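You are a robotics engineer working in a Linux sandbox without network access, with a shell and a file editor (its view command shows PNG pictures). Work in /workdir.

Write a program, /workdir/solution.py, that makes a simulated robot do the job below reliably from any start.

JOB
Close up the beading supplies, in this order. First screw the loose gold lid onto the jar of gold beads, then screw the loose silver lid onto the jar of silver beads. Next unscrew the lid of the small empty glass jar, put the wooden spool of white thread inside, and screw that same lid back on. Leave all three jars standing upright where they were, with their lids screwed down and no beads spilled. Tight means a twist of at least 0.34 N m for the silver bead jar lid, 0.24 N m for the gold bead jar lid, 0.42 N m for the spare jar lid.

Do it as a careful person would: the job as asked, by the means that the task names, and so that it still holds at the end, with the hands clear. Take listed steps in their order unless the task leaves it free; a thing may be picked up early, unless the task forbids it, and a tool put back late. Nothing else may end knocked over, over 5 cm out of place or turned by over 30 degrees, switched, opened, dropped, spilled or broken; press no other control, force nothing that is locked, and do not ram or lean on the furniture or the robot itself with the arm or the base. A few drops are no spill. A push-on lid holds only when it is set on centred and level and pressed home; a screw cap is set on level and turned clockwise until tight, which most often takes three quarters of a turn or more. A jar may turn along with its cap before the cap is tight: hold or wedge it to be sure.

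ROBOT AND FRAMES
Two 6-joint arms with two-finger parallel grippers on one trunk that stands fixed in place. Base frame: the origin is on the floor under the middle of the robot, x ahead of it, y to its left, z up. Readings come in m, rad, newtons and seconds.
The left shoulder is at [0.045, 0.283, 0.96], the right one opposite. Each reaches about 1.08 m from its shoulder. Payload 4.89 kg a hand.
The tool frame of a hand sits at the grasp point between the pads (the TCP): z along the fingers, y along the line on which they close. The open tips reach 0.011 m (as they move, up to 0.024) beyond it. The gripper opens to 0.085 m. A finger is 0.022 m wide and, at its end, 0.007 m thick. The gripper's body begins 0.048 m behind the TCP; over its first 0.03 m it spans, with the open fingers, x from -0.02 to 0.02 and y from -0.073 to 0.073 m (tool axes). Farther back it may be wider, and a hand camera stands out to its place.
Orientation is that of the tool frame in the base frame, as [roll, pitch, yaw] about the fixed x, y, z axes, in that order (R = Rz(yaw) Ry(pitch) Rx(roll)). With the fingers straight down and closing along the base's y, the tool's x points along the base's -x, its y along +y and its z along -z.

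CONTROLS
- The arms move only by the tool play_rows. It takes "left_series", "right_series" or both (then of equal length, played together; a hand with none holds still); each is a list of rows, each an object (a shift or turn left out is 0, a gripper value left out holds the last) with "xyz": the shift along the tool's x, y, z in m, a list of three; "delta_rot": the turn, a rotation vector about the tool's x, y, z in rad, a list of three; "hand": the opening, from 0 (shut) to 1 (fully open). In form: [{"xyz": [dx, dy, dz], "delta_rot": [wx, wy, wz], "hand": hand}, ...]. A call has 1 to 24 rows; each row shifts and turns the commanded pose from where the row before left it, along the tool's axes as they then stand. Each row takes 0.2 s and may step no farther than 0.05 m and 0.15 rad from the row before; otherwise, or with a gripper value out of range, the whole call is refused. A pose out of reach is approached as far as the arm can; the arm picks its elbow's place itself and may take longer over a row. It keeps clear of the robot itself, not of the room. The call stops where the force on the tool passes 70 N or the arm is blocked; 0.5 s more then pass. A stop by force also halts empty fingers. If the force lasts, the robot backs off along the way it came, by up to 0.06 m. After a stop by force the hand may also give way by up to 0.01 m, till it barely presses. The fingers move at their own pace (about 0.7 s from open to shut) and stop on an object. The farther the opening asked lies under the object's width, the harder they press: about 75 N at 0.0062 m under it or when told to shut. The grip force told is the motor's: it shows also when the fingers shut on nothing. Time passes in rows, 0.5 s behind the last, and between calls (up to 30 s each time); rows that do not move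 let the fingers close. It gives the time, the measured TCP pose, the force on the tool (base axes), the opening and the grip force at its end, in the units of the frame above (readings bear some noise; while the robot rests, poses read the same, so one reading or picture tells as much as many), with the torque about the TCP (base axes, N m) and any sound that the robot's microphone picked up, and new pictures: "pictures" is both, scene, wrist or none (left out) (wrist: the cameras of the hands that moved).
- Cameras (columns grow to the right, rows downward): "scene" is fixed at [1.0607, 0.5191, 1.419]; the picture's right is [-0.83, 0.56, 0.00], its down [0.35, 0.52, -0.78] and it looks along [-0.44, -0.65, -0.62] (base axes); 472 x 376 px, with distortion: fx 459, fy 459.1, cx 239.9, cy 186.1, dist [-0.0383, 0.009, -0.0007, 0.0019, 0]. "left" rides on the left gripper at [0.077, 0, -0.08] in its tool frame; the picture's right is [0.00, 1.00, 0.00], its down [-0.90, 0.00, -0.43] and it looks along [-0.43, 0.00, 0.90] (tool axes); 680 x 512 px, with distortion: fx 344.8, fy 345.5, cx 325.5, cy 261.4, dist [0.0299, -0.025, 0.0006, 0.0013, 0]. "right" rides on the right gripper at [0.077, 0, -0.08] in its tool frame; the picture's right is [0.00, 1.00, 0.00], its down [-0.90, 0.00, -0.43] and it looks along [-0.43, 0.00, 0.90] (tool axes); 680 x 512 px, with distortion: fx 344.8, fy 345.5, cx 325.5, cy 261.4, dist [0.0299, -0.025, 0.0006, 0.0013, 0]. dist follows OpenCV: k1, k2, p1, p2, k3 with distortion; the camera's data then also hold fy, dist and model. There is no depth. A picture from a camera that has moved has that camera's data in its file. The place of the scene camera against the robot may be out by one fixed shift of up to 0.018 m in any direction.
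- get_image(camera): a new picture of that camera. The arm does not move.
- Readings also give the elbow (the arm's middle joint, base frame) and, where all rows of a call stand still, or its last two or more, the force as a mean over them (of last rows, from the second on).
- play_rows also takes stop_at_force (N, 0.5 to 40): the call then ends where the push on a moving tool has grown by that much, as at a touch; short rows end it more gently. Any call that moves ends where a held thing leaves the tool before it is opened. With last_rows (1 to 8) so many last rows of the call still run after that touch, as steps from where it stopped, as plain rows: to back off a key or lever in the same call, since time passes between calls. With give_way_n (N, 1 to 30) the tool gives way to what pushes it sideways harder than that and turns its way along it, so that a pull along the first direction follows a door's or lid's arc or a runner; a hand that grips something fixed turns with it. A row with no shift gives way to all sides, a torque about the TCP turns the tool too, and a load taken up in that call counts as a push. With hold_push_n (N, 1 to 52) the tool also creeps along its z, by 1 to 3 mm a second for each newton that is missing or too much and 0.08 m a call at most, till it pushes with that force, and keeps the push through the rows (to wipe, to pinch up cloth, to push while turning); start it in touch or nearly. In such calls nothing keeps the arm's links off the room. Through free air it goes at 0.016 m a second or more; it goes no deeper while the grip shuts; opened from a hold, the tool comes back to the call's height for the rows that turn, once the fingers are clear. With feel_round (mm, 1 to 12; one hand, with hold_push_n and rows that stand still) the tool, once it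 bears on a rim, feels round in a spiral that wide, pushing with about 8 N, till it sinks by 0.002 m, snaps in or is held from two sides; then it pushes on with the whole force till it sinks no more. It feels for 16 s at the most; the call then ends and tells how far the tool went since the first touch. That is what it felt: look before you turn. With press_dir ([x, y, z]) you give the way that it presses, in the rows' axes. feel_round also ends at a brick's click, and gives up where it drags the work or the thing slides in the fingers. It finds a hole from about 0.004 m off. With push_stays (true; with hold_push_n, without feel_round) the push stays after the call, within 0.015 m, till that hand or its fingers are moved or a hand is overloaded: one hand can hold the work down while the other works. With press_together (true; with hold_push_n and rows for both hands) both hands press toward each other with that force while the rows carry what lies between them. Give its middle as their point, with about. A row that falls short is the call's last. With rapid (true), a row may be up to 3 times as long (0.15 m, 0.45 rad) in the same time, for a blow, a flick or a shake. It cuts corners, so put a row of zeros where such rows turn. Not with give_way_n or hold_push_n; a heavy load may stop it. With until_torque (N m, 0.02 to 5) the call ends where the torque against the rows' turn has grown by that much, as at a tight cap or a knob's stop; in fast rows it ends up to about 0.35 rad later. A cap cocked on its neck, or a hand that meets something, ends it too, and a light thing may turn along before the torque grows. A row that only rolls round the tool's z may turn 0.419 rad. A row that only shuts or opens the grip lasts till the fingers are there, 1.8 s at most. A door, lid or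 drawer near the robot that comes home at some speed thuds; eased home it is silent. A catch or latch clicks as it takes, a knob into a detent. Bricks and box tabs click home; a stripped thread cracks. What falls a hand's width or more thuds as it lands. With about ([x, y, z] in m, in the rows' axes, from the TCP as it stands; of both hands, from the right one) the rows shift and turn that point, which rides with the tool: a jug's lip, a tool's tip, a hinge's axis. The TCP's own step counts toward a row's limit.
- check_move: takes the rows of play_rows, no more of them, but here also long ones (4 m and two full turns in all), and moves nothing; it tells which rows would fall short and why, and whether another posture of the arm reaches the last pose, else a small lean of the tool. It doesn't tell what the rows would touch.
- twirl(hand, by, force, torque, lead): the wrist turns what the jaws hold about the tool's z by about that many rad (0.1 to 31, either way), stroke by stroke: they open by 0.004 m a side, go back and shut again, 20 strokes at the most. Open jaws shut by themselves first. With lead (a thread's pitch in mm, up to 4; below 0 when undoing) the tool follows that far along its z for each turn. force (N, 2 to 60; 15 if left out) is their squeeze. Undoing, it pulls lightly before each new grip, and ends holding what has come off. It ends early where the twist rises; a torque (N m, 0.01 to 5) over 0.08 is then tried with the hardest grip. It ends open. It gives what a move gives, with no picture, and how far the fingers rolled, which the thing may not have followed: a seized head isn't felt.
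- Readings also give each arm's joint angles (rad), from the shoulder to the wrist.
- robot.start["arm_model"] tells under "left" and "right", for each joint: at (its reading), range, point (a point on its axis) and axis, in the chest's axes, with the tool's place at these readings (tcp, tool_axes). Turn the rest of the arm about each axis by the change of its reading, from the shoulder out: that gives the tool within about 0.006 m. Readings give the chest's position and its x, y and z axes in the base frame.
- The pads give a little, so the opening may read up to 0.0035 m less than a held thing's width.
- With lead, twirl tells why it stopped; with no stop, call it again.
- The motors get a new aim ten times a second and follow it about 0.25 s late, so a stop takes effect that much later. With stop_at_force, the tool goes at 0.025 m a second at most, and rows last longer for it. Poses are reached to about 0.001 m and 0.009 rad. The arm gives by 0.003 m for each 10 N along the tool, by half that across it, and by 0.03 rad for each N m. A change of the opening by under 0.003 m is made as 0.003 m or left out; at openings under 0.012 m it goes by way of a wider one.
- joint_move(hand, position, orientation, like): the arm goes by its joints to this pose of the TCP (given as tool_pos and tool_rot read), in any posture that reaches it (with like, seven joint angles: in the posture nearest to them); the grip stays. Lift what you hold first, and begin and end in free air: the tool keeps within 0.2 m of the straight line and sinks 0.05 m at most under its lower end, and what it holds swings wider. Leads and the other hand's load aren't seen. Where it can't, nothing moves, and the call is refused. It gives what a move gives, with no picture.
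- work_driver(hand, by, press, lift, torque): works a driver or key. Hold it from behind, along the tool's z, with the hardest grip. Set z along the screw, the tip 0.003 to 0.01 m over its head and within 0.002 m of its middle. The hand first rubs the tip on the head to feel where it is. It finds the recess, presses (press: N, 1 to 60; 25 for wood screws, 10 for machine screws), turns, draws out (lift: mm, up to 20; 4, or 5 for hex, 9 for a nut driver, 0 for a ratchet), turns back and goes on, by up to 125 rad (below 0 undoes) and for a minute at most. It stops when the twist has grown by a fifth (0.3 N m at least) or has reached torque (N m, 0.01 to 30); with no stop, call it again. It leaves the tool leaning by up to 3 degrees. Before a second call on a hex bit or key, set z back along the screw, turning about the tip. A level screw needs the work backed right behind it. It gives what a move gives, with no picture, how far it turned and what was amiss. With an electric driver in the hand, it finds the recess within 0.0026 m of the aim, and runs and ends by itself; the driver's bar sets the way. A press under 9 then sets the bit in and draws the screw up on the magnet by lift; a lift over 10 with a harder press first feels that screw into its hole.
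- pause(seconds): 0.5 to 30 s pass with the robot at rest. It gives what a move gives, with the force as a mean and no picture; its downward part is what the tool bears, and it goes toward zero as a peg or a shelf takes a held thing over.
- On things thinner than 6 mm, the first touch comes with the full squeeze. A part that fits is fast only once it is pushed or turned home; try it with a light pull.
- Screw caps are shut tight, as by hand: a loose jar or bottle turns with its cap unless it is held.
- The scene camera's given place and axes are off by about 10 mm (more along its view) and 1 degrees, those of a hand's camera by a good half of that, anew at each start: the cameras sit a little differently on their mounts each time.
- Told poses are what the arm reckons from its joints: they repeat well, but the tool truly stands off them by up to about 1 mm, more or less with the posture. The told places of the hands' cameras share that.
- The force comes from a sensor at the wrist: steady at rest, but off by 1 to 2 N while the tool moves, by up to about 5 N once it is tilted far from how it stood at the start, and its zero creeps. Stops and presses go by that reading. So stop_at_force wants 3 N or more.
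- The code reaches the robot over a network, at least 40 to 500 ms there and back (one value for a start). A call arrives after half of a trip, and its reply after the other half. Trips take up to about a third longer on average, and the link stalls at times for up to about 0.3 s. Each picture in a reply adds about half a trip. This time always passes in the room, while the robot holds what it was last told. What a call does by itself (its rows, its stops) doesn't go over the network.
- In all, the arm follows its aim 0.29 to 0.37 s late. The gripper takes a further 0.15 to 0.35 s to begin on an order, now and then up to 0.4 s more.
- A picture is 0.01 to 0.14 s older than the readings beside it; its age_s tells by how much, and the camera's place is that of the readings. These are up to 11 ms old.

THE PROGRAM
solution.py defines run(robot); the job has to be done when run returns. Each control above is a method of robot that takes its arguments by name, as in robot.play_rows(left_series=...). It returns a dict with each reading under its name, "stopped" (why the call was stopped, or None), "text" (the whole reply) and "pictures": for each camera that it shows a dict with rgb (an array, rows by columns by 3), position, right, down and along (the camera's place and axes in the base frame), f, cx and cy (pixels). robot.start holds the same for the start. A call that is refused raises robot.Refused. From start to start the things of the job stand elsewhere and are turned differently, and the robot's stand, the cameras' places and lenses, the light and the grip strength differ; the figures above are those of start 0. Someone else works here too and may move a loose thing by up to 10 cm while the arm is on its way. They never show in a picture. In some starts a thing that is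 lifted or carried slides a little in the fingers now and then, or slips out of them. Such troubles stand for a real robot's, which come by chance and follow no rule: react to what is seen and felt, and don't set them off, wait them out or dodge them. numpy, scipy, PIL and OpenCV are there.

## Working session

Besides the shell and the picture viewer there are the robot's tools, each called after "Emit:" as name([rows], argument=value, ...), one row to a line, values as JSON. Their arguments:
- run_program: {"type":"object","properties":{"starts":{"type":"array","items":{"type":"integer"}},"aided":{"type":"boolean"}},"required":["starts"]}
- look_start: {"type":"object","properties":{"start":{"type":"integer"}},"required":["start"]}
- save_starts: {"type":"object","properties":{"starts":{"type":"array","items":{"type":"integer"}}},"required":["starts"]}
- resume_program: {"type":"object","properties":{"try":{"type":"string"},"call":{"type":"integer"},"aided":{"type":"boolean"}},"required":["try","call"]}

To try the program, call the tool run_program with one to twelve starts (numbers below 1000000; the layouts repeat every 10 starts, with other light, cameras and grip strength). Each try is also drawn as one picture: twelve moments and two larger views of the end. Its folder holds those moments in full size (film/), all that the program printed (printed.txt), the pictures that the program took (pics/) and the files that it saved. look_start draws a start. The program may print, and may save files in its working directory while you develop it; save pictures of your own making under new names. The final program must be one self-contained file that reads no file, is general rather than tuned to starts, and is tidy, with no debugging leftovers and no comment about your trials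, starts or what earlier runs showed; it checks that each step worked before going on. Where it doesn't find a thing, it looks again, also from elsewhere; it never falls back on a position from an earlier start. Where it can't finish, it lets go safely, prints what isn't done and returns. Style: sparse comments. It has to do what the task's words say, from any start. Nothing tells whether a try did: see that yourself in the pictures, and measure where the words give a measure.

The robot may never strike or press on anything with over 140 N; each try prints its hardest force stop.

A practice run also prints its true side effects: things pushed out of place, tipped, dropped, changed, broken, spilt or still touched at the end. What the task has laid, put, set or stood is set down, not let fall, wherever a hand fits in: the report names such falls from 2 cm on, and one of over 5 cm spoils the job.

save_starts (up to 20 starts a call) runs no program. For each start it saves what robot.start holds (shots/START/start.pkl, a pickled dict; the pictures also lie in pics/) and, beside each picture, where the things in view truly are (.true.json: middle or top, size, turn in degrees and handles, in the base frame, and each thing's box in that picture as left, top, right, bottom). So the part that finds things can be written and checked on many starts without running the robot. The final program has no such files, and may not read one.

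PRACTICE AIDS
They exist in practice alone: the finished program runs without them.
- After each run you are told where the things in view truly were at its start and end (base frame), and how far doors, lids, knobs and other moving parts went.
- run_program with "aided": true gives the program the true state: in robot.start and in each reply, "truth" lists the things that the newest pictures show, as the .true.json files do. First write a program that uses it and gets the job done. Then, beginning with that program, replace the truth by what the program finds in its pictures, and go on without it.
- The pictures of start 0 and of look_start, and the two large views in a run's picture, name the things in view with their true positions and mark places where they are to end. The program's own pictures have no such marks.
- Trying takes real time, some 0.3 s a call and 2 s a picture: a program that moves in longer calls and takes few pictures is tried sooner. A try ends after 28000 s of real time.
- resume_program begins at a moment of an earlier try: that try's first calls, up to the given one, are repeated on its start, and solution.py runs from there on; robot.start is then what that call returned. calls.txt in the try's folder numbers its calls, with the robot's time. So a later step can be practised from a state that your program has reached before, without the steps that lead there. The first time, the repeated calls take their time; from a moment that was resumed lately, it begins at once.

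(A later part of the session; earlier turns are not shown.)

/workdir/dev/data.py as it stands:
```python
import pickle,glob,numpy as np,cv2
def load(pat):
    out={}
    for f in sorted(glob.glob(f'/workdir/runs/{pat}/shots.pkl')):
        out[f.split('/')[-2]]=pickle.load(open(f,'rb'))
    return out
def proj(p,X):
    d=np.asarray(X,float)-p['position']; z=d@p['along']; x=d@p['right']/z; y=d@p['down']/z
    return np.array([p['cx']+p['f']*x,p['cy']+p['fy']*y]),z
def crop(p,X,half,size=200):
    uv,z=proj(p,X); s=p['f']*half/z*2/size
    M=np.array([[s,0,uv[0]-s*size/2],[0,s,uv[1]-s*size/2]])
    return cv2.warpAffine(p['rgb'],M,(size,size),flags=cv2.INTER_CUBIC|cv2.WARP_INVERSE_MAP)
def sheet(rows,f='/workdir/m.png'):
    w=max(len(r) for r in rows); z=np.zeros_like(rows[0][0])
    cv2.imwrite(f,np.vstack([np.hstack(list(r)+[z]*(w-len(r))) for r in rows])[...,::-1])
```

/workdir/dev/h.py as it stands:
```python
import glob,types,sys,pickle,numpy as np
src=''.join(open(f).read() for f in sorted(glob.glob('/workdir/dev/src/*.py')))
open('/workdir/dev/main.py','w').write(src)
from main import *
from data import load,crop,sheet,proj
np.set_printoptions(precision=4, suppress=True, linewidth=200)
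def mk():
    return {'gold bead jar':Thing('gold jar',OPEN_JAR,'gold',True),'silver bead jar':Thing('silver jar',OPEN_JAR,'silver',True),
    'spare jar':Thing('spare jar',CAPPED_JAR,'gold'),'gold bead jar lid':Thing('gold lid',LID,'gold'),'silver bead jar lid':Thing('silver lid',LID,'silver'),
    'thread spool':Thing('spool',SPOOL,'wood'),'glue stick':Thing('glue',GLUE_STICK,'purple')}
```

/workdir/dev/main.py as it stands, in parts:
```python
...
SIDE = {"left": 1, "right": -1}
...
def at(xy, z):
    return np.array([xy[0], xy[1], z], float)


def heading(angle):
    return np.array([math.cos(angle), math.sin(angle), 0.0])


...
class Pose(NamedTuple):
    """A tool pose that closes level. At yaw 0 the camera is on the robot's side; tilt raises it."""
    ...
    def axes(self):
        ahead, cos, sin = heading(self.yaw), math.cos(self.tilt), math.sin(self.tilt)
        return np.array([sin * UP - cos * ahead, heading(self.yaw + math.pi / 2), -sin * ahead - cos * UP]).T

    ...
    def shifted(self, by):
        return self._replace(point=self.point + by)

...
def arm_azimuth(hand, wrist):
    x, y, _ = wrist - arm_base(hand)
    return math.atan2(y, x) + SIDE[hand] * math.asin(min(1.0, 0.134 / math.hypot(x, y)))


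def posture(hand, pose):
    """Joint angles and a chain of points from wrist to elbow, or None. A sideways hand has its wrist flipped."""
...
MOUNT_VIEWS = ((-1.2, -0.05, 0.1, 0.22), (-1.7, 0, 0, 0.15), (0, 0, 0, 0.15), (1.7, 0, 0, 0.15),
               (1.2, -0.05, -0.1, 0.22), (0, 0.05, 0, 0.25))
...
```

Emit:
run_program(starts=[41,43,44,47], aided=true)

```text
start 41: the program ran to its end; ended at 418 s after 221 calls; force stops 0; side effects: none; picture: runs/010_start41/film.png
truly, at the start (base frame, m): gold bead jar middle [0.858, 0.019, 0.791], turned 137.0 degrees; silver bead jar middle [0.776, -0.171, 0.791], turned -156.0 degrees; spare jar middle [0.8, 0.203, 0.791], turned -90.0 degrees; thread spool middle [0.723, -0.021, 0.771], turned 102.0 degrees; glue stick middle [0.77, 0.323, 0.798], turned -90.0 degrees; spare jar lid middle [0.8, 0.203, 0.829], turned -90.0 degrees; silver bead jar lid middle [0.75, -0.297, 0.757], turned -90.0 degrees; gold bead jar lid middle [0.75, -0.097, 0.757], turned -90.0 degrees; chipboard card middle [0.995, 0.345, 0.75], turned -87.0 degrees; chipboard tag middle [0.985, 0.48, 0.75], turned -2.0 degrees
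truly, at the end (base frame, m): gold bead jar middle [0.858, 0.019, 0.791], turned 137.0 degrees; silver bead jar middle [0.776, -0.171, 0.791], turned -156.0 degrees; spare jar middle [0.8, 0.203, 0.791], turned -90.0 degrees; thread spool middle [0.733, 0.003, 0.764], turned 161.0 degrees; glue stick middle [0.77, 0.323, 0.798], turned -90.0 degrees; silver bead jar lid middle [0.751, -0.295, 0.757], turned -126.0 degrees; colored pencil middle [0.785, 0.734, 0.753], turned -117.0 degrees
truly, parts that move: red album page turns from 0 (shut) to 180 (open) degrees: 180.5 at the start, 180.5 to 180.5 on the way, 180.5 at the end; album cover turns from 0 (shut) to 180 (open) degrees: 180.5 at the start, 180.5 to 180.5 on the way, 180.5 at the end; embosser crank turns from 0 (shut) to 1800 (open) degrees: 0 at the start, 0 to 0 on the way, 0 at the end; embosser pressure plate turns from 0 (shut) to 105 (open) degrees: -0 at the start, -0 to -0 on the way, -0 at the end; embosser bed slides from 0 (shut) to 188 (open) mm: 0 at the start, 0 to 0 on the way, 0 at the end; striped album page turns from 0 (shut) to 180 (open) degrees: -0 at the start, -0 to -0 on the way, -0 at the end; olive album page turns from 0 (shut) to 180 (open) degrees: -0 at the start, -0 to -0 on the way, -0 at the end; brown album page turns from 0 (shut) to 180 (open) degrees: -0 at the start, -0 to -0 on the way, -0 at the end
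Looking again: there is nothing in the left arm's reach.
Looking again: there is nothing in the left arm's reach.
Looking again: there is nothing in the left arm's reach.
Looking again: there is nothing in the left arm's reach.
Looking again: there is nothing in the left arm's reach.
Looking again: there is nothing in the left arm's reach.
spool the left arm was stopped: stopped in row 2 (left hand): the force on the tool changed by as much as was asked; the commanded pose now lies on the row's line, as far along as the tool got
right the silver lid is not where it was

start 43: the program ran to its end; ended at 525 s after 265 calls; force stops 0; side effects: none; picture: runs/010_start43/film.png
truly, at the start (base frame, m): gold bead jar middle [0.828, -0.037, 0.791], turned 16.0 degrees; silver bead jar middle [0.749, 0.09, 0.791], turned 50.0 degrees; spare jar middle [0.8, 0.289, 0.791], turned -90.0 degrees; thread spool middle [0.854, 0.38, 0.771], turned 39.0 degrees; silver bead jar lid middle [0.75, -0.211, 0.757], turned -90.0 degrees; gold bead jar lid middle [0.75, -0.011, 0.757], turned -90.0 degrees; spare jar lid middle [0.8, 0.289, 0.829], turned -90.0 degrees; glue stick middle [0.77, 0.409, 0.798], turned -90.0 degrees
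truly, at the end (base frame, m): gold bead jar middle [0.828, -0.037, 0.791], turned 16.0 degrees; silver bead jar middle [0.749, 0.09, 0.791], turned 50.0 degrees; spare jar middle [0.8, 0.289, 0.791], turned -90.0 degrees; thread spool middle [0.854, 0.38, 0.771], turned 39.0 degrees; glue stick middle [0.77, 0.409, 0.798], turned -90.0 degrees; spare jar lid middle [0.8, 0.289, 0.829], turned -90.0 degrees
truly, parts that move: red album page turns from 0 (shut) to 180 (open) degrees: 180.5 at the start, 180.5 to 180.5 on the way, 180.5 at the end; album cover turns from 0 (shut) to 180 (open) degrees: 180.5 at the start, 180.5 to 180.5 on the way, 180.5 at the end; embosser pressure plate turns from 0 (shut) to 105 (open) degrees: -0 at the start, -0 to -0 on the way, -0 at the end; embosser bed slides from 0 (shut) to 188 (open) mm: 0 at the start, 0 to 0 on the way, 0 at the end; embosser crank turns from 0 (shut) to 1800 (open) degrees: 0 at the start, 0 to 0 on the way, 0 at the end; striped album page turns from 0 (shut) to 180 (open) degrees: -0 at the start, -0 to -0 on the way, -0 at the end; olive album page turns from 0 (shut) to 180 (open) degrees: -0 at the start, -0 to -0 on the way, -0 at the end; brown album page turns from 0 (shut) to 180 (open) degrees: -0 at the start, -0 to -0 on the way, -0 at the end
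Looking again: there is nothing in the left arm's reach.
Looking again: there is nothing in the left arm's reach.
Looking again: there is nothing in the left arm's reach.
Looking again: there is nothing in the left arm's reach.
Looking again: there is nothing in the left arm's reach.
Looking again: there is nothing in the left arm's reach.
gold the gold lid is not where it was
spool there is no way to bring the spool within reach

start 44: the program ran to its end; ended at 524 s after 260 calls; force stops 0; side effects: none; picture: runs/010_start44/film.png
truly, at the start (base frame, m): gold bead jar middle [0.859, 0.104, 0.791], turned -5.0 degrees; silver bead jar middle [0.845, -0.114, 0.791], turned 12.0 degrees; spare jar middle [0.8, 0.208, 0.791], turned -90.0 degrees; thread spool middle [0.897, 0.265, 0.771], turned -28.0 degrees; silver bead jar lid middle [0.75, -0.292, 0.757], turned -90.0 degrees; spare jar lid middle [0.8, 0.208, 0.829], turned -90.0 degrees; gold bead jar lid middle [0.75, -0.092, 0.757], turned -90.0 degrees; glue stick middle [0.77, 0.328, 0.798], turned -90.0 degrees
truly, at the end (base frame, m): gold bead jar middle [0.859, 0.104, 0.791], turned -5.0 degrees; silver bead jar middle [0.845, -0.114, 0.791], turned 12.0 degrees; spare jar middle [0.8, 0.208, 0.791], turned -90.0 degrees; thread spool middle [0.906, 0.384, 0.771], turned -28.0 degrees; glue stick middle [0.77, 0.328, 0.798], turned -90.0 degrees; silver bead jar lid middle [0.753, -0.295, 0.757], turned -158.0 degrees; spare jar lid middle [0.8, 0.208, 0.829], turned -90.0 degrees
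truly, parts that move: red album page turns from 0 (shut) to 180 (open) degrees: 180.5 at the start, 180.5 to 180.5 on the way, 180.5 at the end; album cover turns from 0 (shut) to 180 (open) degrees: 180.5 at the start, 180.5 to 180.5 on the way, 180.5 at the end; embosser crank turns from 0 (shut) to 1800 (open) degrees: 0 at the start, 0 to 0 on the way, 0 at the end; embosser pressure plate turns from 0 (shut) to 105 (open) degrees: -0 at the start, -0 to -0 on the way, -0 at the end; embosser bed slides from 0 (shut) to 188 (open) mm: 0 at the start, 0 to 0 on the way, 0 at the end; embosser roller turns from 0 (shut) to 360 (open) degrees: 0 at the start, 0 to 0 on the way, 0 at the end; striped album page turns from 0 (shut) to 180 (open) degrees: -0 at the start, -0 to -0 on the way, -0 at the end; olive album page turns from 0 (shut) to 180 (open) degrees: -0 at the start, -0 to -0 on the way, -0 at the end
Looking again: there is nothing in the left arm's reach.
Looking again: there is nothing in the left arm's reach.
Looking again: there is nothing in the left arm's reach.
Looking again: there is nothing in the left arm's reach.
Looking again: there is nothing in the left arm's reach.
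Looking again: there is nothing in the left arm's reach.
gold the gold lid is not where it was
right the silver lid is not where it was

start 47: the program ran to its end; ended at 366 s after 163 calls; force stops 0; side effects: none; picture: runs/010_start47/film.png
truly, at the start (base frame, m): gold bead jar middle [0.837, -0.115, 0.791], turned 42.0 degrees; silver bead jar middle [0.714, 0.076, 0.791], turned -165.0 degrees; spare jar middle [0.719, 0.25, 0.791], turned -90.0 degrees; thread spool middle [0.781, 0.22, 0.771], turned -120.0 degrees; silver bead jar lid middle [0.669, -0.25, 0.757], turned -90.0 degrees; spare jar lid middle [0.719, 0.25, 0.829], turned -90.0 degrees; gold bead jar lid middle [0.669, -0.05, 0.757], turned -90.0 degrees; glue stick middle [0.689, 0.37, 0.798], turned -90.0 degrees
truly, at the end (base frame, m): gold bead jar middle [0.837, -0.115, 0.791], turned 42.0 degrees; silver bead jar middle [0.714, 0.076, 0.791], turned -165.0 degrees; spare jar middle [0.719, 0.25, 0.791], turned -90.0 degrees; thread spool middle [0.829, 0.22, 0.764], turned -13.0 degrees; glue stick middle [0.689, 0.37, 0.798], turned -90.0 degrees; spare jar lid middle [0.719, 0.25, 0.829], turned -90.0 degrees; silver bead jar lid middle [0.635, -0.232, 0.757], turned -160.0 degrees
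truly, parts that move: hole punch lever turns from 0 (shut) to 22 (open) degrees: -0 at the start, -0 to -0 on the way, -0 at the end; red album page turns from 0 (shut) to 180 (open) degrees: 180.5 at the start, 180.5 to 180.5 on the way, 180.5 at the end; album cover turns from 0 (shut) to 180 (open) degrees: 180.5 at the start, 180.5 to 180.5 on the way, 180.5 at the end; striped album page turns from 0 (shut) to 180 (open) degrees: -0 at the start, -0 to -0 on the way, -0 at the end; olive album page turns from 0 (shut) to 180 (open) degrees: -0 at the start, -0 to -0 on the way, -0 at the end; embosser crank turns from 0 (shut) to 1800 (open) degrees: 0 at the start, 0 to 0 on the way, 0 at the end; embosser pressure plate turns from 0 (shut) to 105 (open) degrees: -0 at the start, -0 to -0 on the way, -0 at the end; embosser bed slides from 0 (shut) to 188 (open) mm: 0 at the start, 0 to 0 on the way, 0 at the end
right the fingers did not close on the silver lid
```

```bash
cd /workdir/runs; for s in 41 43 44 47; do echo == $s; grep -v "image\|play[0-9]* \[\]" 010_start$s/log.txt | cut -c1-260 | awk '!/^>survey|^>withdraw|^>calibrate|!calibrate|^>locate/' | tail -n 45 | uniq | head -60; done | cut -c1-230 | head -150
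```

```text
== 41
   [0.7227 0.0592] [('gold bead jar lid', ([0.723, 0.058, 0.757], -90.0, 0))]
   #144 254s/418 l play3 [7] p=[0.7094 0.0901 0.7741] yaw=2.00 F=[2.5, -4.3, 2.5] Mz=-0.04 w=0.0643  
   #145 255s/420 l play3 [7] p=[0.7184 0.0685 0.7748] yaw=2.01 F=[1.8, -3.6, 1.9] Mz=0.0 w=0.0643  
>set_down ['left', '']
   #149 264s/437 l play2 [7] p=[0.7294 0.0439 0.7941] yaw=2.00 F=[-2.4, 2.5, -1.1] Mz=-0.1 w=0.0448  
   #150 266s/441 l play9 [3.5] p=[0.7295 0.0437 0.7844] yaw=2.00 F=[-2.7, 2.6, -0.4] Mz=-0.12 w=0.0448 stopped in row 7 (left hand): the force on the tool changed by as much as was asked; the commanded pose now lies on the row's l
>set_down ['left', '']
   #156 279s/459 l play2 [7] p=[0.7254 0.053  0.7886] yaw=1.99 F=[-2.6, 1.7, -1.1] Mz=-0.13 w=0.0456  
   #157 281s/463 l play9 [3.5] p=[0.7252 0.0533 0.7772] yaw=1.99 F=[-2.6, 1.7, -0.6] Mz=-0.12 w=0.0456 stopped in row 8 (left hand): the force on the tool changed by as much as was asked; the commanded pose now lies on the row's l
TRUTH {'thread spool': ([0.723, -0.021, 0.771], 102.0, 0), 'silver bead jar lid': ([0.75, -0.297, 0.757], -90.0, 0), 'gold bead jar lid': ([0.722, 0.06, 0.757], 124.0, 180), 'spare jar lid': ([0.8, 0.203, 0.829], -90.0, 0)}
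>turn_over ['silver lid']
>take ['right', 'silver lid', '']
>sight ['right', 'silver lid']
   [ 0.7511 -0.2945] [('silver bead jar lid', ([0.75, -0.297, 0.757], -90.0, 0))]
   #164 299s/488 r play9 [7] p=[ 0.72   -0.2822  0.8005] yaw=2.80 F=[-1.3, -2.3, 3.9] Mz=0.27 w=0.0643  
   #165 300s/489 r play1 [7] p=[ 0.7186 -0.2839  0.8003] yaw=2.80 F=[-1.2, -1.9, 3.6] Mz=0.21 w=0.0643  
>sight ['right', 'silver lid']
   [ 0.7508 -0.2955] [('silver bead jar lid', ([0.75, -0.297, 0.757], -90.0, 0))]
   #167 302s/492 r play3 [7] p=[ 0.7188 -0.2838  0.7743] yaw=2.79 F=[-1.0, -2.3, 3.4] Mz=0.26 w=0.0643  
   #168 304s/494 r play3 [7] p=[ 0.7415 -0.2919  0.7748] yaw=2.80 F=[-1.0, -2.4, 3.7] Mz=0.27 w=0.0643  
>set_down ['right', '']
   #172 313s/512 r play2 [7] p=[ 0.7667 -0.301   0.7946] yaw=2.80 F=[-0.4, 1.4, -2.1] Mz=0.15 w=0.0452  
   #173 315s/516 r play10 [3.5] p=[ 0.7666 -0.3012  0.7829] yaw=2.80 F=[-0.6, 1.1, -0.6] Mz=0.14 w=0.0452 stopped in row 9 (right hand): the force on the tool changed by as much as was asked; the commanded pose now lies on the row
>set_down ['right', '']
   #179 328s/535 r play2 [7] p=[ 0.7571 -0.2973  0.7889] yaw=2.80 F=[0.0, 2.1, -1.7] Mz=0.21 w=0.0452  
   #180 330s/539 r play9 [3.5] p=[ 0.7573 -0.2978  0.778 ] yaw=2.80 F=[-0.3, 1.3, -2.7] Mz=0.14 w=0.0452 stopped in row 8 (right hand): the force on the tool changed by as much as was asked; the commanded pose now lies on the row'
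TRUTH {'thread spool': ([0.723, -0.021, 0.771], 102.0, 0), 'silver bead jar lid': ([0.751, -0.295, 0.758], -126.0, 179), 'gold bead jar lid': ([0.722, 0.06, 0.757], 124.0, 180), 'spare jar lid': ([0.8, 0.203, 0.829], -90.0, 0), 'i
   #186 348s/558 l play11 [7] p=[ 0.7209 -0.0351  0.7818] yaw=1.40 F=[-1.6, 1.7, -0.7] Mz=-0.15 w=0.0464  
WIDTH 0.0204
   #190 356s/566 l play2 [7] p=[ 0.7253 -0.0127  0.7907] yaw=1.40 F=[1.0, -4.8, 4.3] Mz=-0.12 w=0.0204 stopped in row 2 (left hand): the force on the tool changed by as much as was asked; the commanded pose now lies on the row's l
TRUTH {'thread spool': ([0.723, -0.021, 0.771], 102.0, 0), 'silver bead jar lid': ([0.751, -0.295, 0.758], -126.0, 179), 'gold bead jar lid': ([0.722, 0.06, 0.757], 124.0, 180), 'spare jar lid': ([0.8, 0.203, 0.829], -90.0, 0), 'i
   {'jar of gold beads': [0.8568, 0.0139], 'jar of silver beads': [0.7751, -0.1767], 'spare jar': [0.799, 0.2013], 'gold lid': [0.7211, 0.0572], 'silver lid': [0.7514, -0.3001], 'glue stick': [0.7688, 0.3248]} 0.75
>right_lid ['silver lid']
>probe ['', '', '']
   #214 399s/625 r play10 [7] p=[ 0.7511 -0.3     0.7971] yaw=0.20 F=[0.1, -0.2, 0.0] Mz=0.01 w=0.0  
   #215 402s/631 r play14 [3.5] p=[ 0.7514 -0.3     0.7768] yaw=0.20 F=[0.4, 0.1, 1.1] Mz=0.01 w=0.0 stopped in row 13 (right hand): the force on the tool changed by as much as was asked; the commanded pose now lies on the row's l
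>turn_over ['silver lid']
>take ['right', 'silver lid', '']
>sight ['right', 'silver lid']
!sight the silver lid is not where it was
!take the silver lid is not where it was
!turn_over the silver lid is not where it was
!right_lid the silver lid is not where it was
TRUTH {'thread spool': ([0.733, 0.003, 0.764], 161.0, 90), 'silver bead jar lid': ([0.751, -0.295, 0.757], -126.0, 180), 'gold bead jar lid': ([0.722, 0.06, 0.757], 124.0, 180), 'spare jar lid': ([0.8, 0.203, 0.829], -90.0, 0), 'i
calls 221 time 418.0 real 654.2980027198792 cpu 24.925974258 rss 211904
== 43
TRUTH {'thread spool': ([0.854, 0.38, 0.771], 39.0, 0), 'silver bead jar lid': ([0.75, -0.211, 0.757], -90.0, 0), 'spare jar lid': ([0.8, 0.289, 0.829], -90.0, 0), 'gold bead jar lid': ([0.741, -0.11, 0.757], -89.0, 0)}
>turn_over ['silver lid']
>take ['right', 'silver lid', '']
>sight ['right', 'silver lid']
   [ 0.7482 -0.2143] [('silver bead jar lid', ([0.75, -0.211, 0.757], -90.0, 0))]
   #195 384s/616 r play9 [7] p=[ 0.7722 -0.2382  0.8004] yaw=-0.80 F=[1.7, 1.2, 0.5] Mz=0.28 w=0.0644  
>sight ['right', 'silver lid']
   [ 0.7482 -0.2139] [('silver bead jar lid', ([0.75, -0.211, 0.757], -90.0, 0))]
   #197 386s/619 r play3 [7] p=[ 0.7725 -0.2383  0.7746] yaw=-0.80 F=[1.8, 1.2, 0.5] Mz=0.28 w=0.0644  
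   #198 388s/621 r play3 [7] p=[ 0.7545 -0.2203  0.7752] yaw=-0.80 F=[1.2, 1.3, 0.2] Mz=0.23 w=0.0644  
>set_down ['right', '']
   #202 396s/636 r play2 [7] p=[ 0.736  -0.2019  0.7947] yaw=-0.80 F=[-0.2, -0.6, 0.3] Mz=0.03 w=0.0452  
   #203 398s/641 r play9 [3.5] p=[ 0.7361 -0.2017  0.7827] yaw=-0.80 F=[-0.1, -1.0, 0.5] Mz=0.06 w=0.0452 stopped in row 9 (right hand): the force on the tool changed by as much as was asked; the commanded pose now lies on the row
>set_down ['right', '']
   #209 411s/661 r play2 [7] p=[ 0.7432 -0.2094  0.7898] yaw=-0.80 F=[-0.5, -0.8, 0.0] Mz=0.05 w=0.0452  
   #210 413s/665 r play10 [3.5] p=[ 0.7436 -0.2092  0.777 ] yaw=-0.80 F=[0.0, -1.0, 1.0] Mz=0.05 w=0.0452 stopped in row 10 (right hand): the force on the tool changed by as much as was asked; the commanded pose now lies on the ro
TRUTH {'thread spool': ([0.854, 0.38, 0.771], 39.0, 0), 'silver bead jar lid': ([0.749, -0.214, 0.757], 177.0, 180), 'spare jar lid': ([0.8, 0.289, 0.829], -90.0, 0), 'gold bead jar lid': ([0.741, -0.11, 0.757], -89.0, 0)}
>bring ['spool', '']
!bring there is no way to bring the spool within reach
TRUTH {'thread spool': ([0.854, 0.38, 0.771], 39.0, 0), 'silver bead jar lid': ([0.749, -0.214, 0.757], 177.0, 180), 'spare jar lid': ([0.8, 0.289, 0.829], -90.0, 0), 'gold bead jar lid': ([0.741, -0.11, 0.757], -89.0, 0)}
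   {'jar of gold beads': [0.8321, -0.0418], 'jar of silver beads': [0.7516, 0.0859], 'spare jar': [0.813, 0.287], 'gold lid': [0.7414, -0.1147], 'silver lid': [0.7505, -0.2187], 'glue stick': [0.7828, 0.4074]} 0.7503
>right_lid ['silver lid']
>probe ['', '', '']
   #235 457s/731 r play10 [7] p=[ 0.7511 -0.2185  0.797 ] yaw=0.00 F=[0.3, -0.4, 0.6] Mz=0.0 w=0.0  
   #236 460s/737 r play14 [3.5] p=[ 0.7512 -0.2185  0.7768] yaw=0.00 F=[0.0, -0.2, 1.7] Mz=0.0 w=0.0 stopped in row 13 (right hand): the force on the tool changed by as much as was asked; the commanded pose now lies on the row's l
>turn_over ['silver lid']
>take ['right', 'silver lid', '']
>sight ['right', 'silver lid']
   [ 0.7483 -0.2177] [('silver bead jar lid', ([0.749, -0.214, 0.757], 177.0, 180))]
   #241 472s/757 r play9 [7] p=[ 0.7726 -0.2426  0.8001] yaw=-0.80 F=[1.1, 1.2, 0.6] Mz=0.23 w=0.0644  
>sight ['right', 'silver lid']
   [ 0.7477 -0.2163] [('silver bead jar lid', ([0.749, -0.214, 0.757], 177.0, 180))]
   #243 475s/762 r play3 [7] p=[ 0.7719 -0.2407  0.7753] yaw=-0.80 F=[1.4, 1.5, 0.5] Mz=0.29 w=0.0644  
   #244 477s/764 r play3 [7] p=[ 0.7545 -0.2231  0.7747] yaw=-0.80 F=[2.3, 1.0, 0.1] Mz=0.29 w=0.0644  
>set_down ['right', '']
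   #248 485s/777 r play2 [7] p=[ 0.7353 -0.2036  0.7945] yaw=-0.80 F=[-0.2, -0.9, -0.4] Mz=0.04 w=0.0452  
   #249 487s/781 r play9 [3.5] p=[ 0.7361 -0.2044  0.7829] yaw=-0.80 F=[-0.4, -0.7, 0.3] Mz=0.06 w=0.0452 stopped in row 8 (right hand): the force on the tool changed by as much as was asked; the commanded pose now lies on the row
>set_down ['right', '']
   #255 500s/802 r play2 [7] p=[ 0.7429 -0.2113  0.7893] yaw=-0.80 F=[-0.9, -0.6, -0.1] Mz=0.08 w=0.0452  
   #256 503s/806 r play9 [3.5] p=[ 0.7434 -0.2113  0.7763] yaw=-0.80 F=[-0.3, -1.5, 1.1] Mz=0.08 w=0.0452 stopped in row 9 (right hand): the force on the tool changed by as much as was asked; the commanded pose now lies on the row
>probe ['', '', '']
   #261 518s/823 r play10 [7] p=[ 0.7472 -0.2163  0.7969] yaw=-0.00 F=[0.5, 0.2, 0.1] Mz=-0.01 w=0.0  
   #262 520s/827 r play14 [3.5] p=[ 0.7472 -0.2163  0.7887] yaw=-0.00 F=[0.1, 0.2, 1.8] Mz=0.01 w=0.0 stopped in row 7 (right hand): the force on the tool changed by as much as was asked; the commanded pose now lies on the row's l
TRUTH {'thread spool': ([0.854, 0.38, 0.771], 39.0, 0), 'silver bead jar lid': ([0.749, -0.216, 0.757], -91.0, 0), 'spare jar lid': ([0.8, 0.289, 0.829], -90.0, 0), 'gold bead jar lid': ([0.741, -0.11, 0.757], -89.0, 0)}
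calls 265 time 524.8 real 835.5073764324188 cpu 28.822410292 rss 212604
== 44
   [ 0.7523 -0.2942] [('silver bead jar lid', ([0.75, -0.292, 0.757], -90.0, 0))]
   #184 365s/577 r play3 [7] p=[ 0.7202 -0.2828  0.7744] yaw=2.80 F=[0.9, 0.6, 1.1] Mz=-0.03 w=0.0643  
   #185 367s/580 r play3 [7] p=[ 0.7435 -0.2912  0.774 ] yaw=2.79 F=[0.5, 1.2, 0.9] Mz=-0.11 w=0.0643  
>set_down ['right', '']
   #189 376s/593 r play2 [7] p=[ 0.7679 -0.2997  0.7937] yaw=2.80 F=[0.4, -1.8, -0.5] Mz=-0.19 w=0.0451  
   #190 379s/597 r play9 [3.5] p=[ 0.7681 -0.3     0.7788] yaw=2.80 F=[-0.1, -1.2, 0.4] Mz=-0.16 w=0.0451 stopped in row 9 (right hand): the force on the tool changed by as much as was asked; the commanded pose now lies on the row
>set_down ['right', '']
   #196 393s/620 r play2 [7] p=[ 0.7589 -0.2964  0.7886] yaw=2.80 F=[0.2, -1.4, -0.3] Mz=-0.16 w=0.0456  
   #197 395s/625 r play9 [3.5] p=[ 0.759  -0.2961  0.779 ] yaw=2.80 F=[0.4, -1.4, 0.3] Mz=-0.17 w=0.0456 stopped in row 7 (right hand): the force on the tool changed by as much as was asked; the commanded pose now lies on the row'
TRUTH {'thread spool': ([0.897, 0.265, 0.771], -28.0, 0), 'silver bead jar lid': ([0.753, -0.295, 0.758], -159.0, 179), 'gold bead jar lid': ([0.75, -0.092, 0.757], -90.0, 0), 'spare jar lid': ([0.8, 0.208, 0.829], -90.0, 0), 'ink
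>bring ['spool', '']
>carry ['spool', '', 'left']
>take ['left', 'spool', '']
>sight ['left', 'spool']
   [0.9025 0.2611] [('thread spool', ([0.897, 0.265, 0.771], -28.0, 0))]
   #204 412s/648 l play7 [7] p=[0.9022 0.2612 0.8298] yaw=-0.00 F=[0.3, -0.6, 0.7] Mz=0.01 w=0.0463  
>sight ['left', 'spool']
   [0.9047 0.2605] [('thread spool', ([0.897, 0.265, 0.771], -28.0, 0))]
   #206 415s/652 l play3 [7] p=[0.9049 0.2602 0.8092] yaw=-0.00 F=[0.3, -0.5, 0.8] Mz=0.02 w=0.0463  
>set_down ['left', '']
   #210 421s/661 l play1 [7] p=[0.904  0.3256 0.8146] yaw=-0.00 F=[-0.3, -0.3, 0.2] Mz=0.01 w=0.0276  
   #211 423s/664 l play6 [3.5] p=[0.9045 0.3252 0.8094] yaw=-0.00 F=[0.3, -0.6, 1.5] Mz=0.02 w=0.0276 stopped in row 6 (left hand): the force on the tool changed by as much as was asked; the commanded pose now lies on the row's li
   #216 438s/683 l play11 [7] p=[0.9044 0.3151 0.7829] yaw=1.60 F=[-0.4, -0.5, 1.8] Mz=-0.03 w=0.0473  
   #217 440s/685 l play1 [7] p=[0.9042 0.3134 0.782 ] yaw=1.60 F=[-0.2, 0.2, 1.5] Mz=-0.02 w=0.0473  
WIDTH 0.0199
   #221 448s/696 l play2 [7] p=[0.9042 0.3366 0.7863] yaw=1.60 F=[-1.2, 0.9, 0.2] Mz=0.19 w=0.0199  
   #222 449s/698 l play8 [3.5] p=[0.9047 0.3366 0.7854] yaw=1.59 F=[-1.9, 0.8, 0.7] Mz=0.26 w=0.0199 stopped in row 3 (left hand): the force on the tool changed by as much as was asked; the commanded pose now lies on the row's lin
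TRUTH {'thread spool': ([0.906, 0.384, 0.771], -28.0, 0), 'silver bead jar lid': ([0.753, -0.295, 0.758], -159.0, 179), 'gold bead jar lid': ([0.75, -0.092, 0.757], -90.0, 0), 'spare jar lid': ([0.8, 0.208, 0.829], -90.0, 0), 'ink
   {'jar of gold beads': [0.863, 0.0998], 'jar of silver beads': [0.8408, -0.1167], 'spare jar': [0.8025, 0.2054], 'gold lid': [0.7456, -0.0953], 'silver lid': [0.7472, -0.2963], 'glue stick': [0.7745, 0.327]} 0.75
>right_lid ['silver lid']
>probe ['', '', '']
   #250 497s/768 r play10 [7] p=[ 0.748  -0.2969  0.797 ] yaw=0.00 F=[-0.2, 0.5, 0.2] Mz=-0.01 w=0.0  
   #251 500s/773 r play14 [3.5] p=[ 0.7482 -0.2968  0.7766] yaw=0.00 F=[0.2, 0.4, 1.7] Mz=0.01 w=0.0 stopped in row 14 (right hand): the force on the tool changed by as much as was asked; the commanded pose now lies on the row's l
>turn_over ['silver lid']
>take ['right', 'silver lid', '']
>sight ['right', 'silver lid']
   [ 0.7529 -0.2953] [('silver bead jar lid', ([0.753, -0.295, 0.757], -158.0, 180))]
   #256 516s/794 r play9 [7] p=[ 0.7204 -0.2839  0.8   ] yaw=2.80 F=[0.5, 0.5, 1.6] Mz=-0.03 w=0.0636  
>sight ['right', 'silver lid']
!sight the silver lid is not where it was
!take the silver lid is not where it was
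!turn_over the silver lid is not where it was
!right_lid the silver lid is not where it was
TRUTH {'thread spool': ([0.906, 0.384, 0.771], -28.0, 0), 'silver bead jar lid': ([0.753, -0.295, 0.757], -158.0, 180), 'gold bead jar lid': ([0.75, -0.092, 0.757], -90.0, 0), 'spare jar lid': ([0.8, 0.208, 0.829], -90.0, 0), 'ink
calls 260 time 523.2 real 804.4911794662476 cpu 25.569159589 rss 212472
== 47
   #81 191s/398 r play2 [7] p=[ 0.6821 -0.2546  0.7956] yaw=2.80 F=[-0.5, -2.8, 0.3] Mz=-0.16 w=0.0454  
   #82 193s/403 r play9 [3.5] p=[ 0.6821 -0.2545  0.7847] yaw=2.80 F=[-0.9, -2.6, 2.0] Mz=-0.15 w=0.0454 stopped in row 8 (right hand): the force on the tool changed by as much as was asked; the commanded pose now lies on the row'
>set_down ['right', '']
   #88 206s/428 r play2 [7] p=[ 0.6732 -0.2511  0.7904] yaw=2.80 F=[-0.7, -2.3, 0.4] Mz=-0.13 w=0.0446  
   #89 209s/434 r play9 [3.5] p=[ 0.6736 -0.2509  0.7759] yaw=2.80 F=[-0.5, -2.5, 0.2] Mz=-0.15 w=0.0446 stopped in row 9 (right hand): the force on the tool changed by as much as was asked; the commanded pose now lies on the row'
TRUTH {'thread spool': ([0.781, 0.22, 0.771], -120.0, 0), 'silver bead jar lid': ([0.665, -0.248, 0.757], -150.0, 180), 'gold bead jar lid': ([0.666, -0.047, 0.757], 166.0, 180), 'spare jar lid': ([0.719, 0.25, 0.829], -90.0, 0), 
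>bring ['spool', '']
>carry ['spool', '', 'left']
>take ['left', 'spool', '']
>sight ['left', 'spool']
   [0.7824 0.2196] [('thread spool', ([0.781, 0.22, 0.771], -120.0, 0))]
```

```bash
cd /workdir/runs; tail -n 42 010_start47/log.txt | cut -c1-250 | grep -v "play[0-9]* \[\]"; cd ../dev; cat > t4.py <<'E'
from h import *
D=load('010*')
for k,S in D.items():
    print(k,[(i,p['tag']) for i,p in enumerate(S) if p['tag'] and not p['tag'].startswith('survey')], len(S))
E
python3 t4.py
```

```text
   #139 image 38 right
>locate []
   {'jar of gold beads': [0.839, -0.1171], 'jar of silver beads': [0.7139, 0.0751], 'spare jar': [0.7207, 0.2501], 'gold lid': [0.668, -0.0478], 'silver lid': [0.667, -0.2483], 'glue stick': [0.6902, 0.37]} 0.7515
>right_lid ['silver lid']
>probe ['', '', '']
   #142 316s/583 r play10 [7] p=[ 0.6668 -0.2473  0.7986] yaw=0.00 F=[-0.1, -0.3, 0.4] Mz=0.01 w=0.0  
   #143 320s/587 r play14 [3.5] p=[ 0.6663 -0.248   0.776 ] yaw=0.00 F=[-0.1, -0.4, 1.3] Mz=0.01 w=0.0 stopped in row 14 (right hand): the force on the tool changed by as much as was asked; the commanded pose now lies on the row's line, as far along 
>turn_over ['silver lid']
>take ['right', 'silver lid', '']
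>sight ['right', 'silver lid']
   #147 image 39 right
   [ 0.6625 -0.2459] [('silver bead jar lid', ([0.665, -0.248, 0.757], -150.0, 180))]
   #148 335s/607 r play9 [7] p=[ 0.6304 -0.2342  0.8023] yaw=2.80 F=[-0.7, 3.1, 0.2] Mz=-0.32 w=0.0644  
>sight ['right', 'silver lid']
   #149 image 40 right
   [ 0.6622 -0.247 ] [('silver bead jar lid', ([0.665, -0.248, 0.757], -150.0, 180))]
   #150 338s/612 r play3 [7] p=[ 0.6307 -0.2356  0.7753] yaw=2.80 F=[-1.0, 3.1, -0.1] Mz=-0.33 w=0.0644  
   #151 339s/614 r play3 [7] p=[ 0.6531 -0.2437  0.7759] yaw=2.80 F=[-1.6, 3.6, -0.4] Mz=-0.37 w=0.0644  
>set_down ['right', '']
   #155 348s/629 r play2 [7] p=[ 0.6789 -0.2529  0.7953] yaw=2.80 F=[-0.2, -3.0, 0.2] Mz=-0.16 w=0.0443  
   #156 350s/634 r play9 [3.5] p=[ 0.6788 -0.2523  0.7849] yaw=2.80 F=[-0.5, -2.7, 0.6] Mz=-0.15 w=0.0443 stopped in row 7 (right hand): the force on the tool changed by as much as was asked; the commanded pose now lies on the row's line, as far alon
!turn_over the fingers did not close on the silver lid
!right_lid the fingers did not close on the silver lid
>withdraw []
   #163 image 41 scene
TRUTH {'thread spool': ([0.829, 0.22, 0.764], -13.0, 90), 'silver bead jar lid': ([0.635, -0.232, 0.757], -160.0, 180), 'gold bead jar lid': ([0.666, -0.047, 0.757], 166.0, 180), 'spare jar lid': ([0.719, 0.25, 0.829], -90.0, 0), 'ink pad lid': ([1.0
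calls 163 time 365.5 real 654.704253911972 cpu 28.286209445 rss 221792
010_start41 [(56, 'sight:gold lid'), (57, 'sight:gold lid'), (58, 'sight:gold lid'), (59, 'sight:gold lid'), (60, 'set_down:'), (61, 'sight:silver lid'), (62, 'sight:silver lid'), (63, 'set_down:'), (64, 'withdraw:'), (73, 'sight:silver lid'), (74, 'withdraw:')] 75
010_start43 [(56, 'sight:gold lid'), (57, 'sight:gold lid'), (58, 'sight:gold lid'), (67, 'locate:'), (68, 'sight:silver lid'), (69, 'sight:silver lid'), (70, 'set_down:'), (71, 'withdraw:'), (80, 'sight:silver lid'), (81, 'sight:silver lid'), (82, 'probe:')] 83
010_start44 [(56, 'sight:gold lid'), (65, 'locate:'), (66, 'sight:silver lid'), (67, 'sight:silver lid'), (68, 'set_down:'), (69, 'sight:spool'), (70, 'sight:spool'), (71, 'lying'), (72, 'lying'), (73, 'lying'), (82, 'sight:silver lid'), (83, 'sight:silver lid'), (84, 'withdraw:')] 85
010_start47 [(8, 'calibrate:'), (9, 'calibrate:'), (10, 'calibrate:'), (11, 'calibrate:'), (12, 'calibrate:'), (13, 'calibrate:'), (14, 'calibrate:'), (15, 'calibrate:'), (16, 'calibrate:'), (17, 'calibrate:'), (18, 'calibrate:'), (19, 'calibrate:'), (20, 'sight:gold lid'), (21, 'sight:gold lid'), (22, 'set_down:'), (23, 'sight:silver lid'), (24, 'sight:silver lid'), (25, 'set_down:'), (26, 'sight:spool'), (27, 'sight:spool'), (28, 'lying'), (29, 'lying'), (30, 'lying'), (39, 'sight:silver lid'), (40, 'sight:silver lid'), (41, 'withdraw:')] 42
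```

```bash
cd /workdir/dev; cat > data.py <<'E'
import pickle,glob,numpy as np,cv2
def load(pat):
    out={}
    for f in sorted(glob.glob(f'/workdir/runs/{pat}/shots.pkl')):
        S=pickle.load(open(f,'rb'))
        for p in S:
            if p['rgb'].ndim<3: p['rgb']=cv2.imdecode(p['rgb'],1)
        out[f.split('/')[-2]]=S
    return out
def proj(p,X):
    d=np.asarray(X,float)-p['position']; z=d@p['along']; x=d@p['right']/z; y=d@p['down']/z
    return np.array([p['cx']+p['f']*x,p['cy']+p['fy']*y]),z
def crop(p,X,half,size=200):
    uv,z=proj(p,X); s=p['f']*half/z*2/size
    M=np.array([[s,0,uv[0]-s*size/2],[0,s,uv[1]-s*size/2]])
    return cv2.warpAffine(p['rgb'],M,(size,size),flags=cv2.INTER_CUBIC|cv2.WARP_INVERSE_MAP)
def sheet(rows,f='/workdir/m.png'):
    w=max(len(r) for r in rows); z=np.zeros_like(rows[0][0])
    cv2.imwrite(f,np.vstack([np.hstack(list(r)+[z]*(w-len(r))) for r in rows])[...,::-1])
E
cat > t4.py <<'E'
from h import *
D=load('010*')
def c(k,i,X,half=0.045): return crop(D['010_start%d'%k][i],X,half)
rows=[[c(41,i,[0.751,-0.295,0.76]) for i in (61,62,73,71,72)]+[c(44,82,[0.753,-0.295,0.76]),c(44,83,[0.753,-0.295,0.76])],
[c(47,i,[0.665,-0.248,0.76]) for i in (39,40,36,37,38)]+[c(43,i,[0.749,-0.214,0.76]) for i in (80,81)],
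[c(47,i,[0.666,-0.047,0.76]) for i in (33,34,37,38)]+[c(41,i,[0.722,0.06,0.76]) for i in (67,68,72)],
[c(47,i,[0.829,0.22,0.764]) for i in (28,29,31,32,33,34,38)],
[c(41,i,[0.733,0.003,0.764]) for i in (67,68,71,72)]+[c(44,i,[0.906,0.384,0.764]) for i in (71,72,75)]]
sheet(rows)
E
python3 t4.py
```

```text
(no output)
```

View /workdir/m.png

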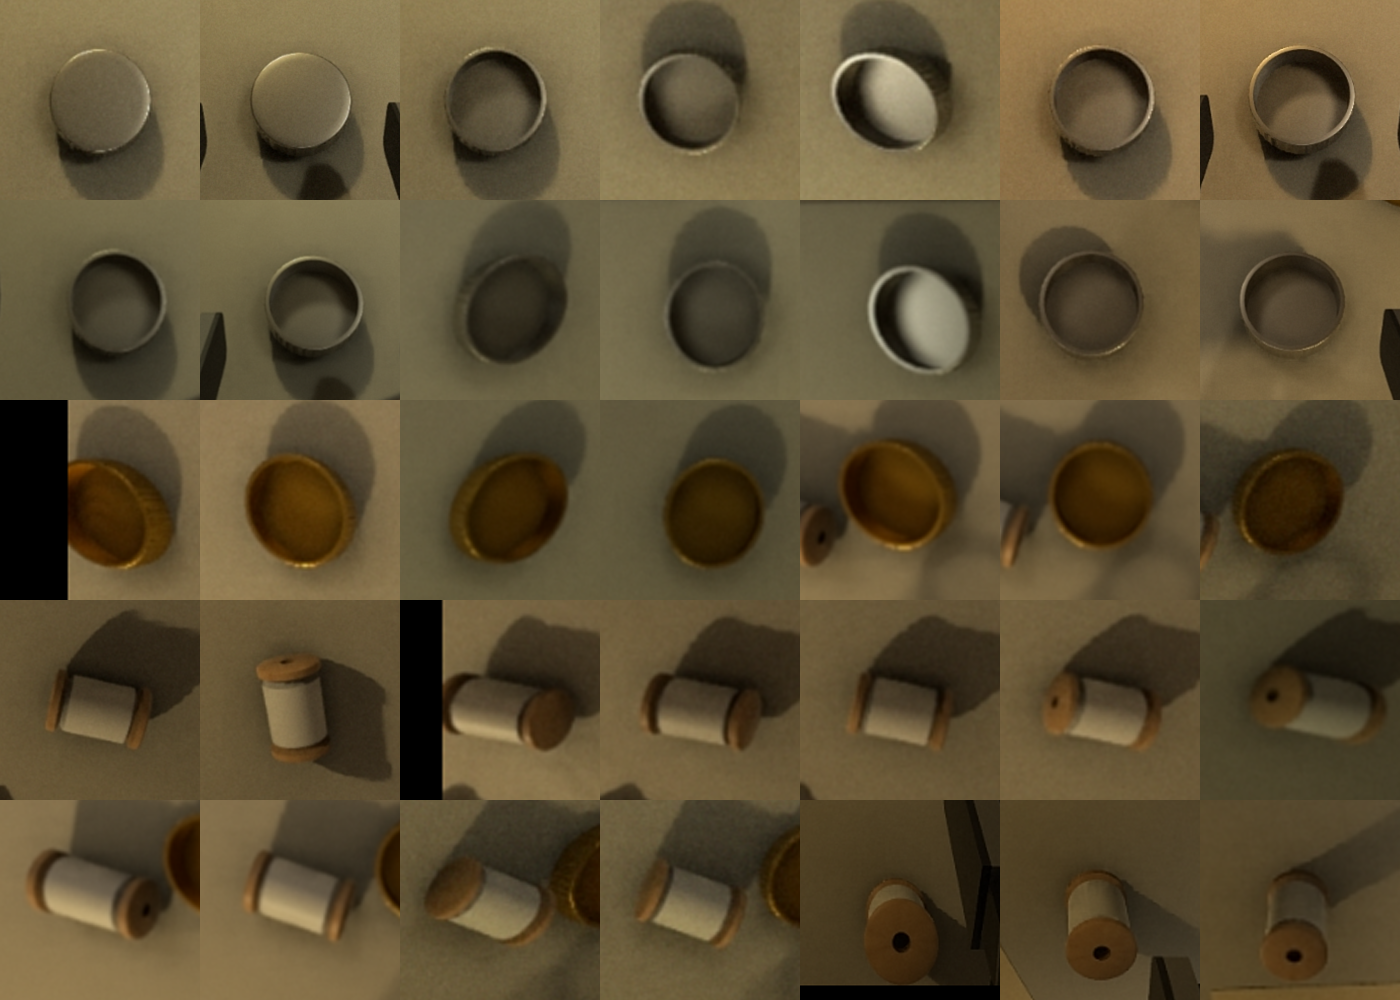

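```bash
cd /workdir/dev; cat > t5.py <<'E'
from h import *
L=pickle.load(open('layouts.pkl','rb'))
for k in (L if isinstance(L,dict) else range(len(L))):
    lay=L[k]
    if k==0: print(lay)
    for hand in SIDE:
        out=[]
        for n,xy in lay.items():
            if 'glue' in n or n=='spare jar lid': continue
            az=arm_azimuth(hand,at(xy,0))
            poses=[Pose(at(xy,0.75+z),az+yaw) for yaw,_,_,z in MOUNT_VIEWS]
            poses=[p.shifted(p.axes@[x,y,0]) for p,(_,x,y,_) in zip(poses,MOUNT_VIEWS)]
            pulls=[next((int(pull*100) for pull in (0,0.02,0.04,0.06,0.08) if posture(hand,p.shifted(-pull*heading(az)))),9) for p in poses]
            out.append(''.join(map(str,pulls)))
        print(k,hand,out)
E
python3 t5.py
cat > t4.py <<'E'
from h import *
D=load('009*'); S=D['009_start0']
print([(i,p['tag']) for i,p in enumerate(S)][20:])
j=[0.0,0,0]
for i,p in enumerate(S):
    if p['tag'] and 'spare jar' in p['tag']: print(i,p['tag'],p['truth']['spare jar']['centre'],p['truth']['thread spool']['centre'],p['truth']['thread spool'].get('tilt'))
rows=[[crop(p,at(p['truth']['spare jar']['centre'],0.82),0.05,250) for p in S if p['tag'] and p['tag'].endswith('spare jar')]]
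rows=[rows[0][:5],rows[0][5:]]
sheet(rows)
E
python3 t4.py
```

```text
{'gold bead jar': array([ 0.706, -0.158]), 'silver bead jar': array([ 0.887, -0.289]), 'spare jar': array([0.8  , 0.218]), 'thread spool': array([0.72 , 0.099]), 'glue stick': array([0.77 , 0.338]), 'silver bead jar lid': array([ 0.75 , -0.282]), 'gold bead jar lid': array([ 0.75 , -0.082])}
0 left ['900090', '999999', '200020', '000000', '999998', '900090']
0 right ['000000', '800090', '999998', '800090', '000000', '200020']
1 left ['922290', '944494', '200020', '400040', '999999', '900090']
1 right ['944492', '000000', '988896', '200020', '000000', '200020']
2 left ['400040', '999999', '600060', '944492', '999999', '966694']
2 right ['000000', '000000', '922290', '900090', '000000', '000000']
3 left ['922290', '200020', '000000', '400040', '966694', '600060']
3 right ['900090', '900090', '999999', '999999', '000000', '600060']
4 left ['900090', '988896', '200020', '900090', '999999', '900090']
4 right ['988896', '900090', '999998', '999999', '000000', '200020']
5 left ['000000', '999999', '000000', '600060', '966694', '600060']
5 right ['900090', '000000', '999999', '999999', '000000', '400060']
6 left ['999999', '999999', '900090', '900090', '999998', '999999']
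6 right ['900090', '400040', '900090', '000020', '000000', '000000']
7 left ['966694', '000000', '000000', '000000', '200020', '922290']
7 right ['800080', '800080', '966694', '988896', '000000', '000000']
8 left ['944494', '900080', '200020', '000000', '900090', '999999']
8 right ['944492', '600080', '988896', '966694', '000000', '000000']
9 left ['400040', '966694', '000000', '000000', '900090', '200020']
9 right ['000000', '800080', '999999', '600060', '000000', '200020']
[(20, 'sight:jar of gold beads'), (21, 'sight:jar of gold beads'), (22, 'sight:jar of gold beads'), (23, 'sight:gold lid'), (24, 'sight:gold lid'), (25, 'sight:jar of silver beads'), (26, 'sight:jar of silver beads'), (27, 'sight:jar of silver beads'), (28, 'sight:jar of silver beads'), (29, 'sight:jar of silver beads'), (30, 'sight:silver lid'), (31, 'sight:silver lid'), (32, 'sight:jar of silver beads'), (33, 'sight:jar of silver beads'), (34, 'sight:spare jar'), (35, 'sight:spare jar'), (36, 'sight:spare jar'), (37, 'sight:spool'), (38, 'sight:spool'), (39, 'sight:spare jar'), (40, 'sight:spare jar'), (41, 'sight:spare jar'), (42, 'sight:spare jar'), (43, "sight:spare jar's lid"), (44, "sight:spare jar's lid")]
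34 sight:spare jar [0.8, 0.218, 0.791] [0.72, 0.099, 0.771] 0
35 sight:spare jar [0.8, 0.218, 0.791] [0.72, 0.099, 0.771] 0
36 sight:spare jar [0.8, 0.217, 0.792] [0.72, 0.099, 0.771] 0
39 sight:spare jar [0.8, 0.218, 0.791] [0.801, 0.219, 0.889] 0
40 sight:spare jar [0.8, 0.217, 0.791] [0.8, 0.219, 0.775] 0
41 sight:spare jar [0.8, 0.217, 0.791] [0.8, 0.219, 0.775] 0
42 sight:spare jar [0.8, 0.218, 0.792] [0.8, 0.22, 0.776] 0
43 sight:spare jar's lid [0.8, 0.217, 0.792] [0.8, 0.22, 0.776] 0
44 sight:spare jar's lid [0.8, 0.218, 0.792] [0.8, 0.22, 0.776] 0
```

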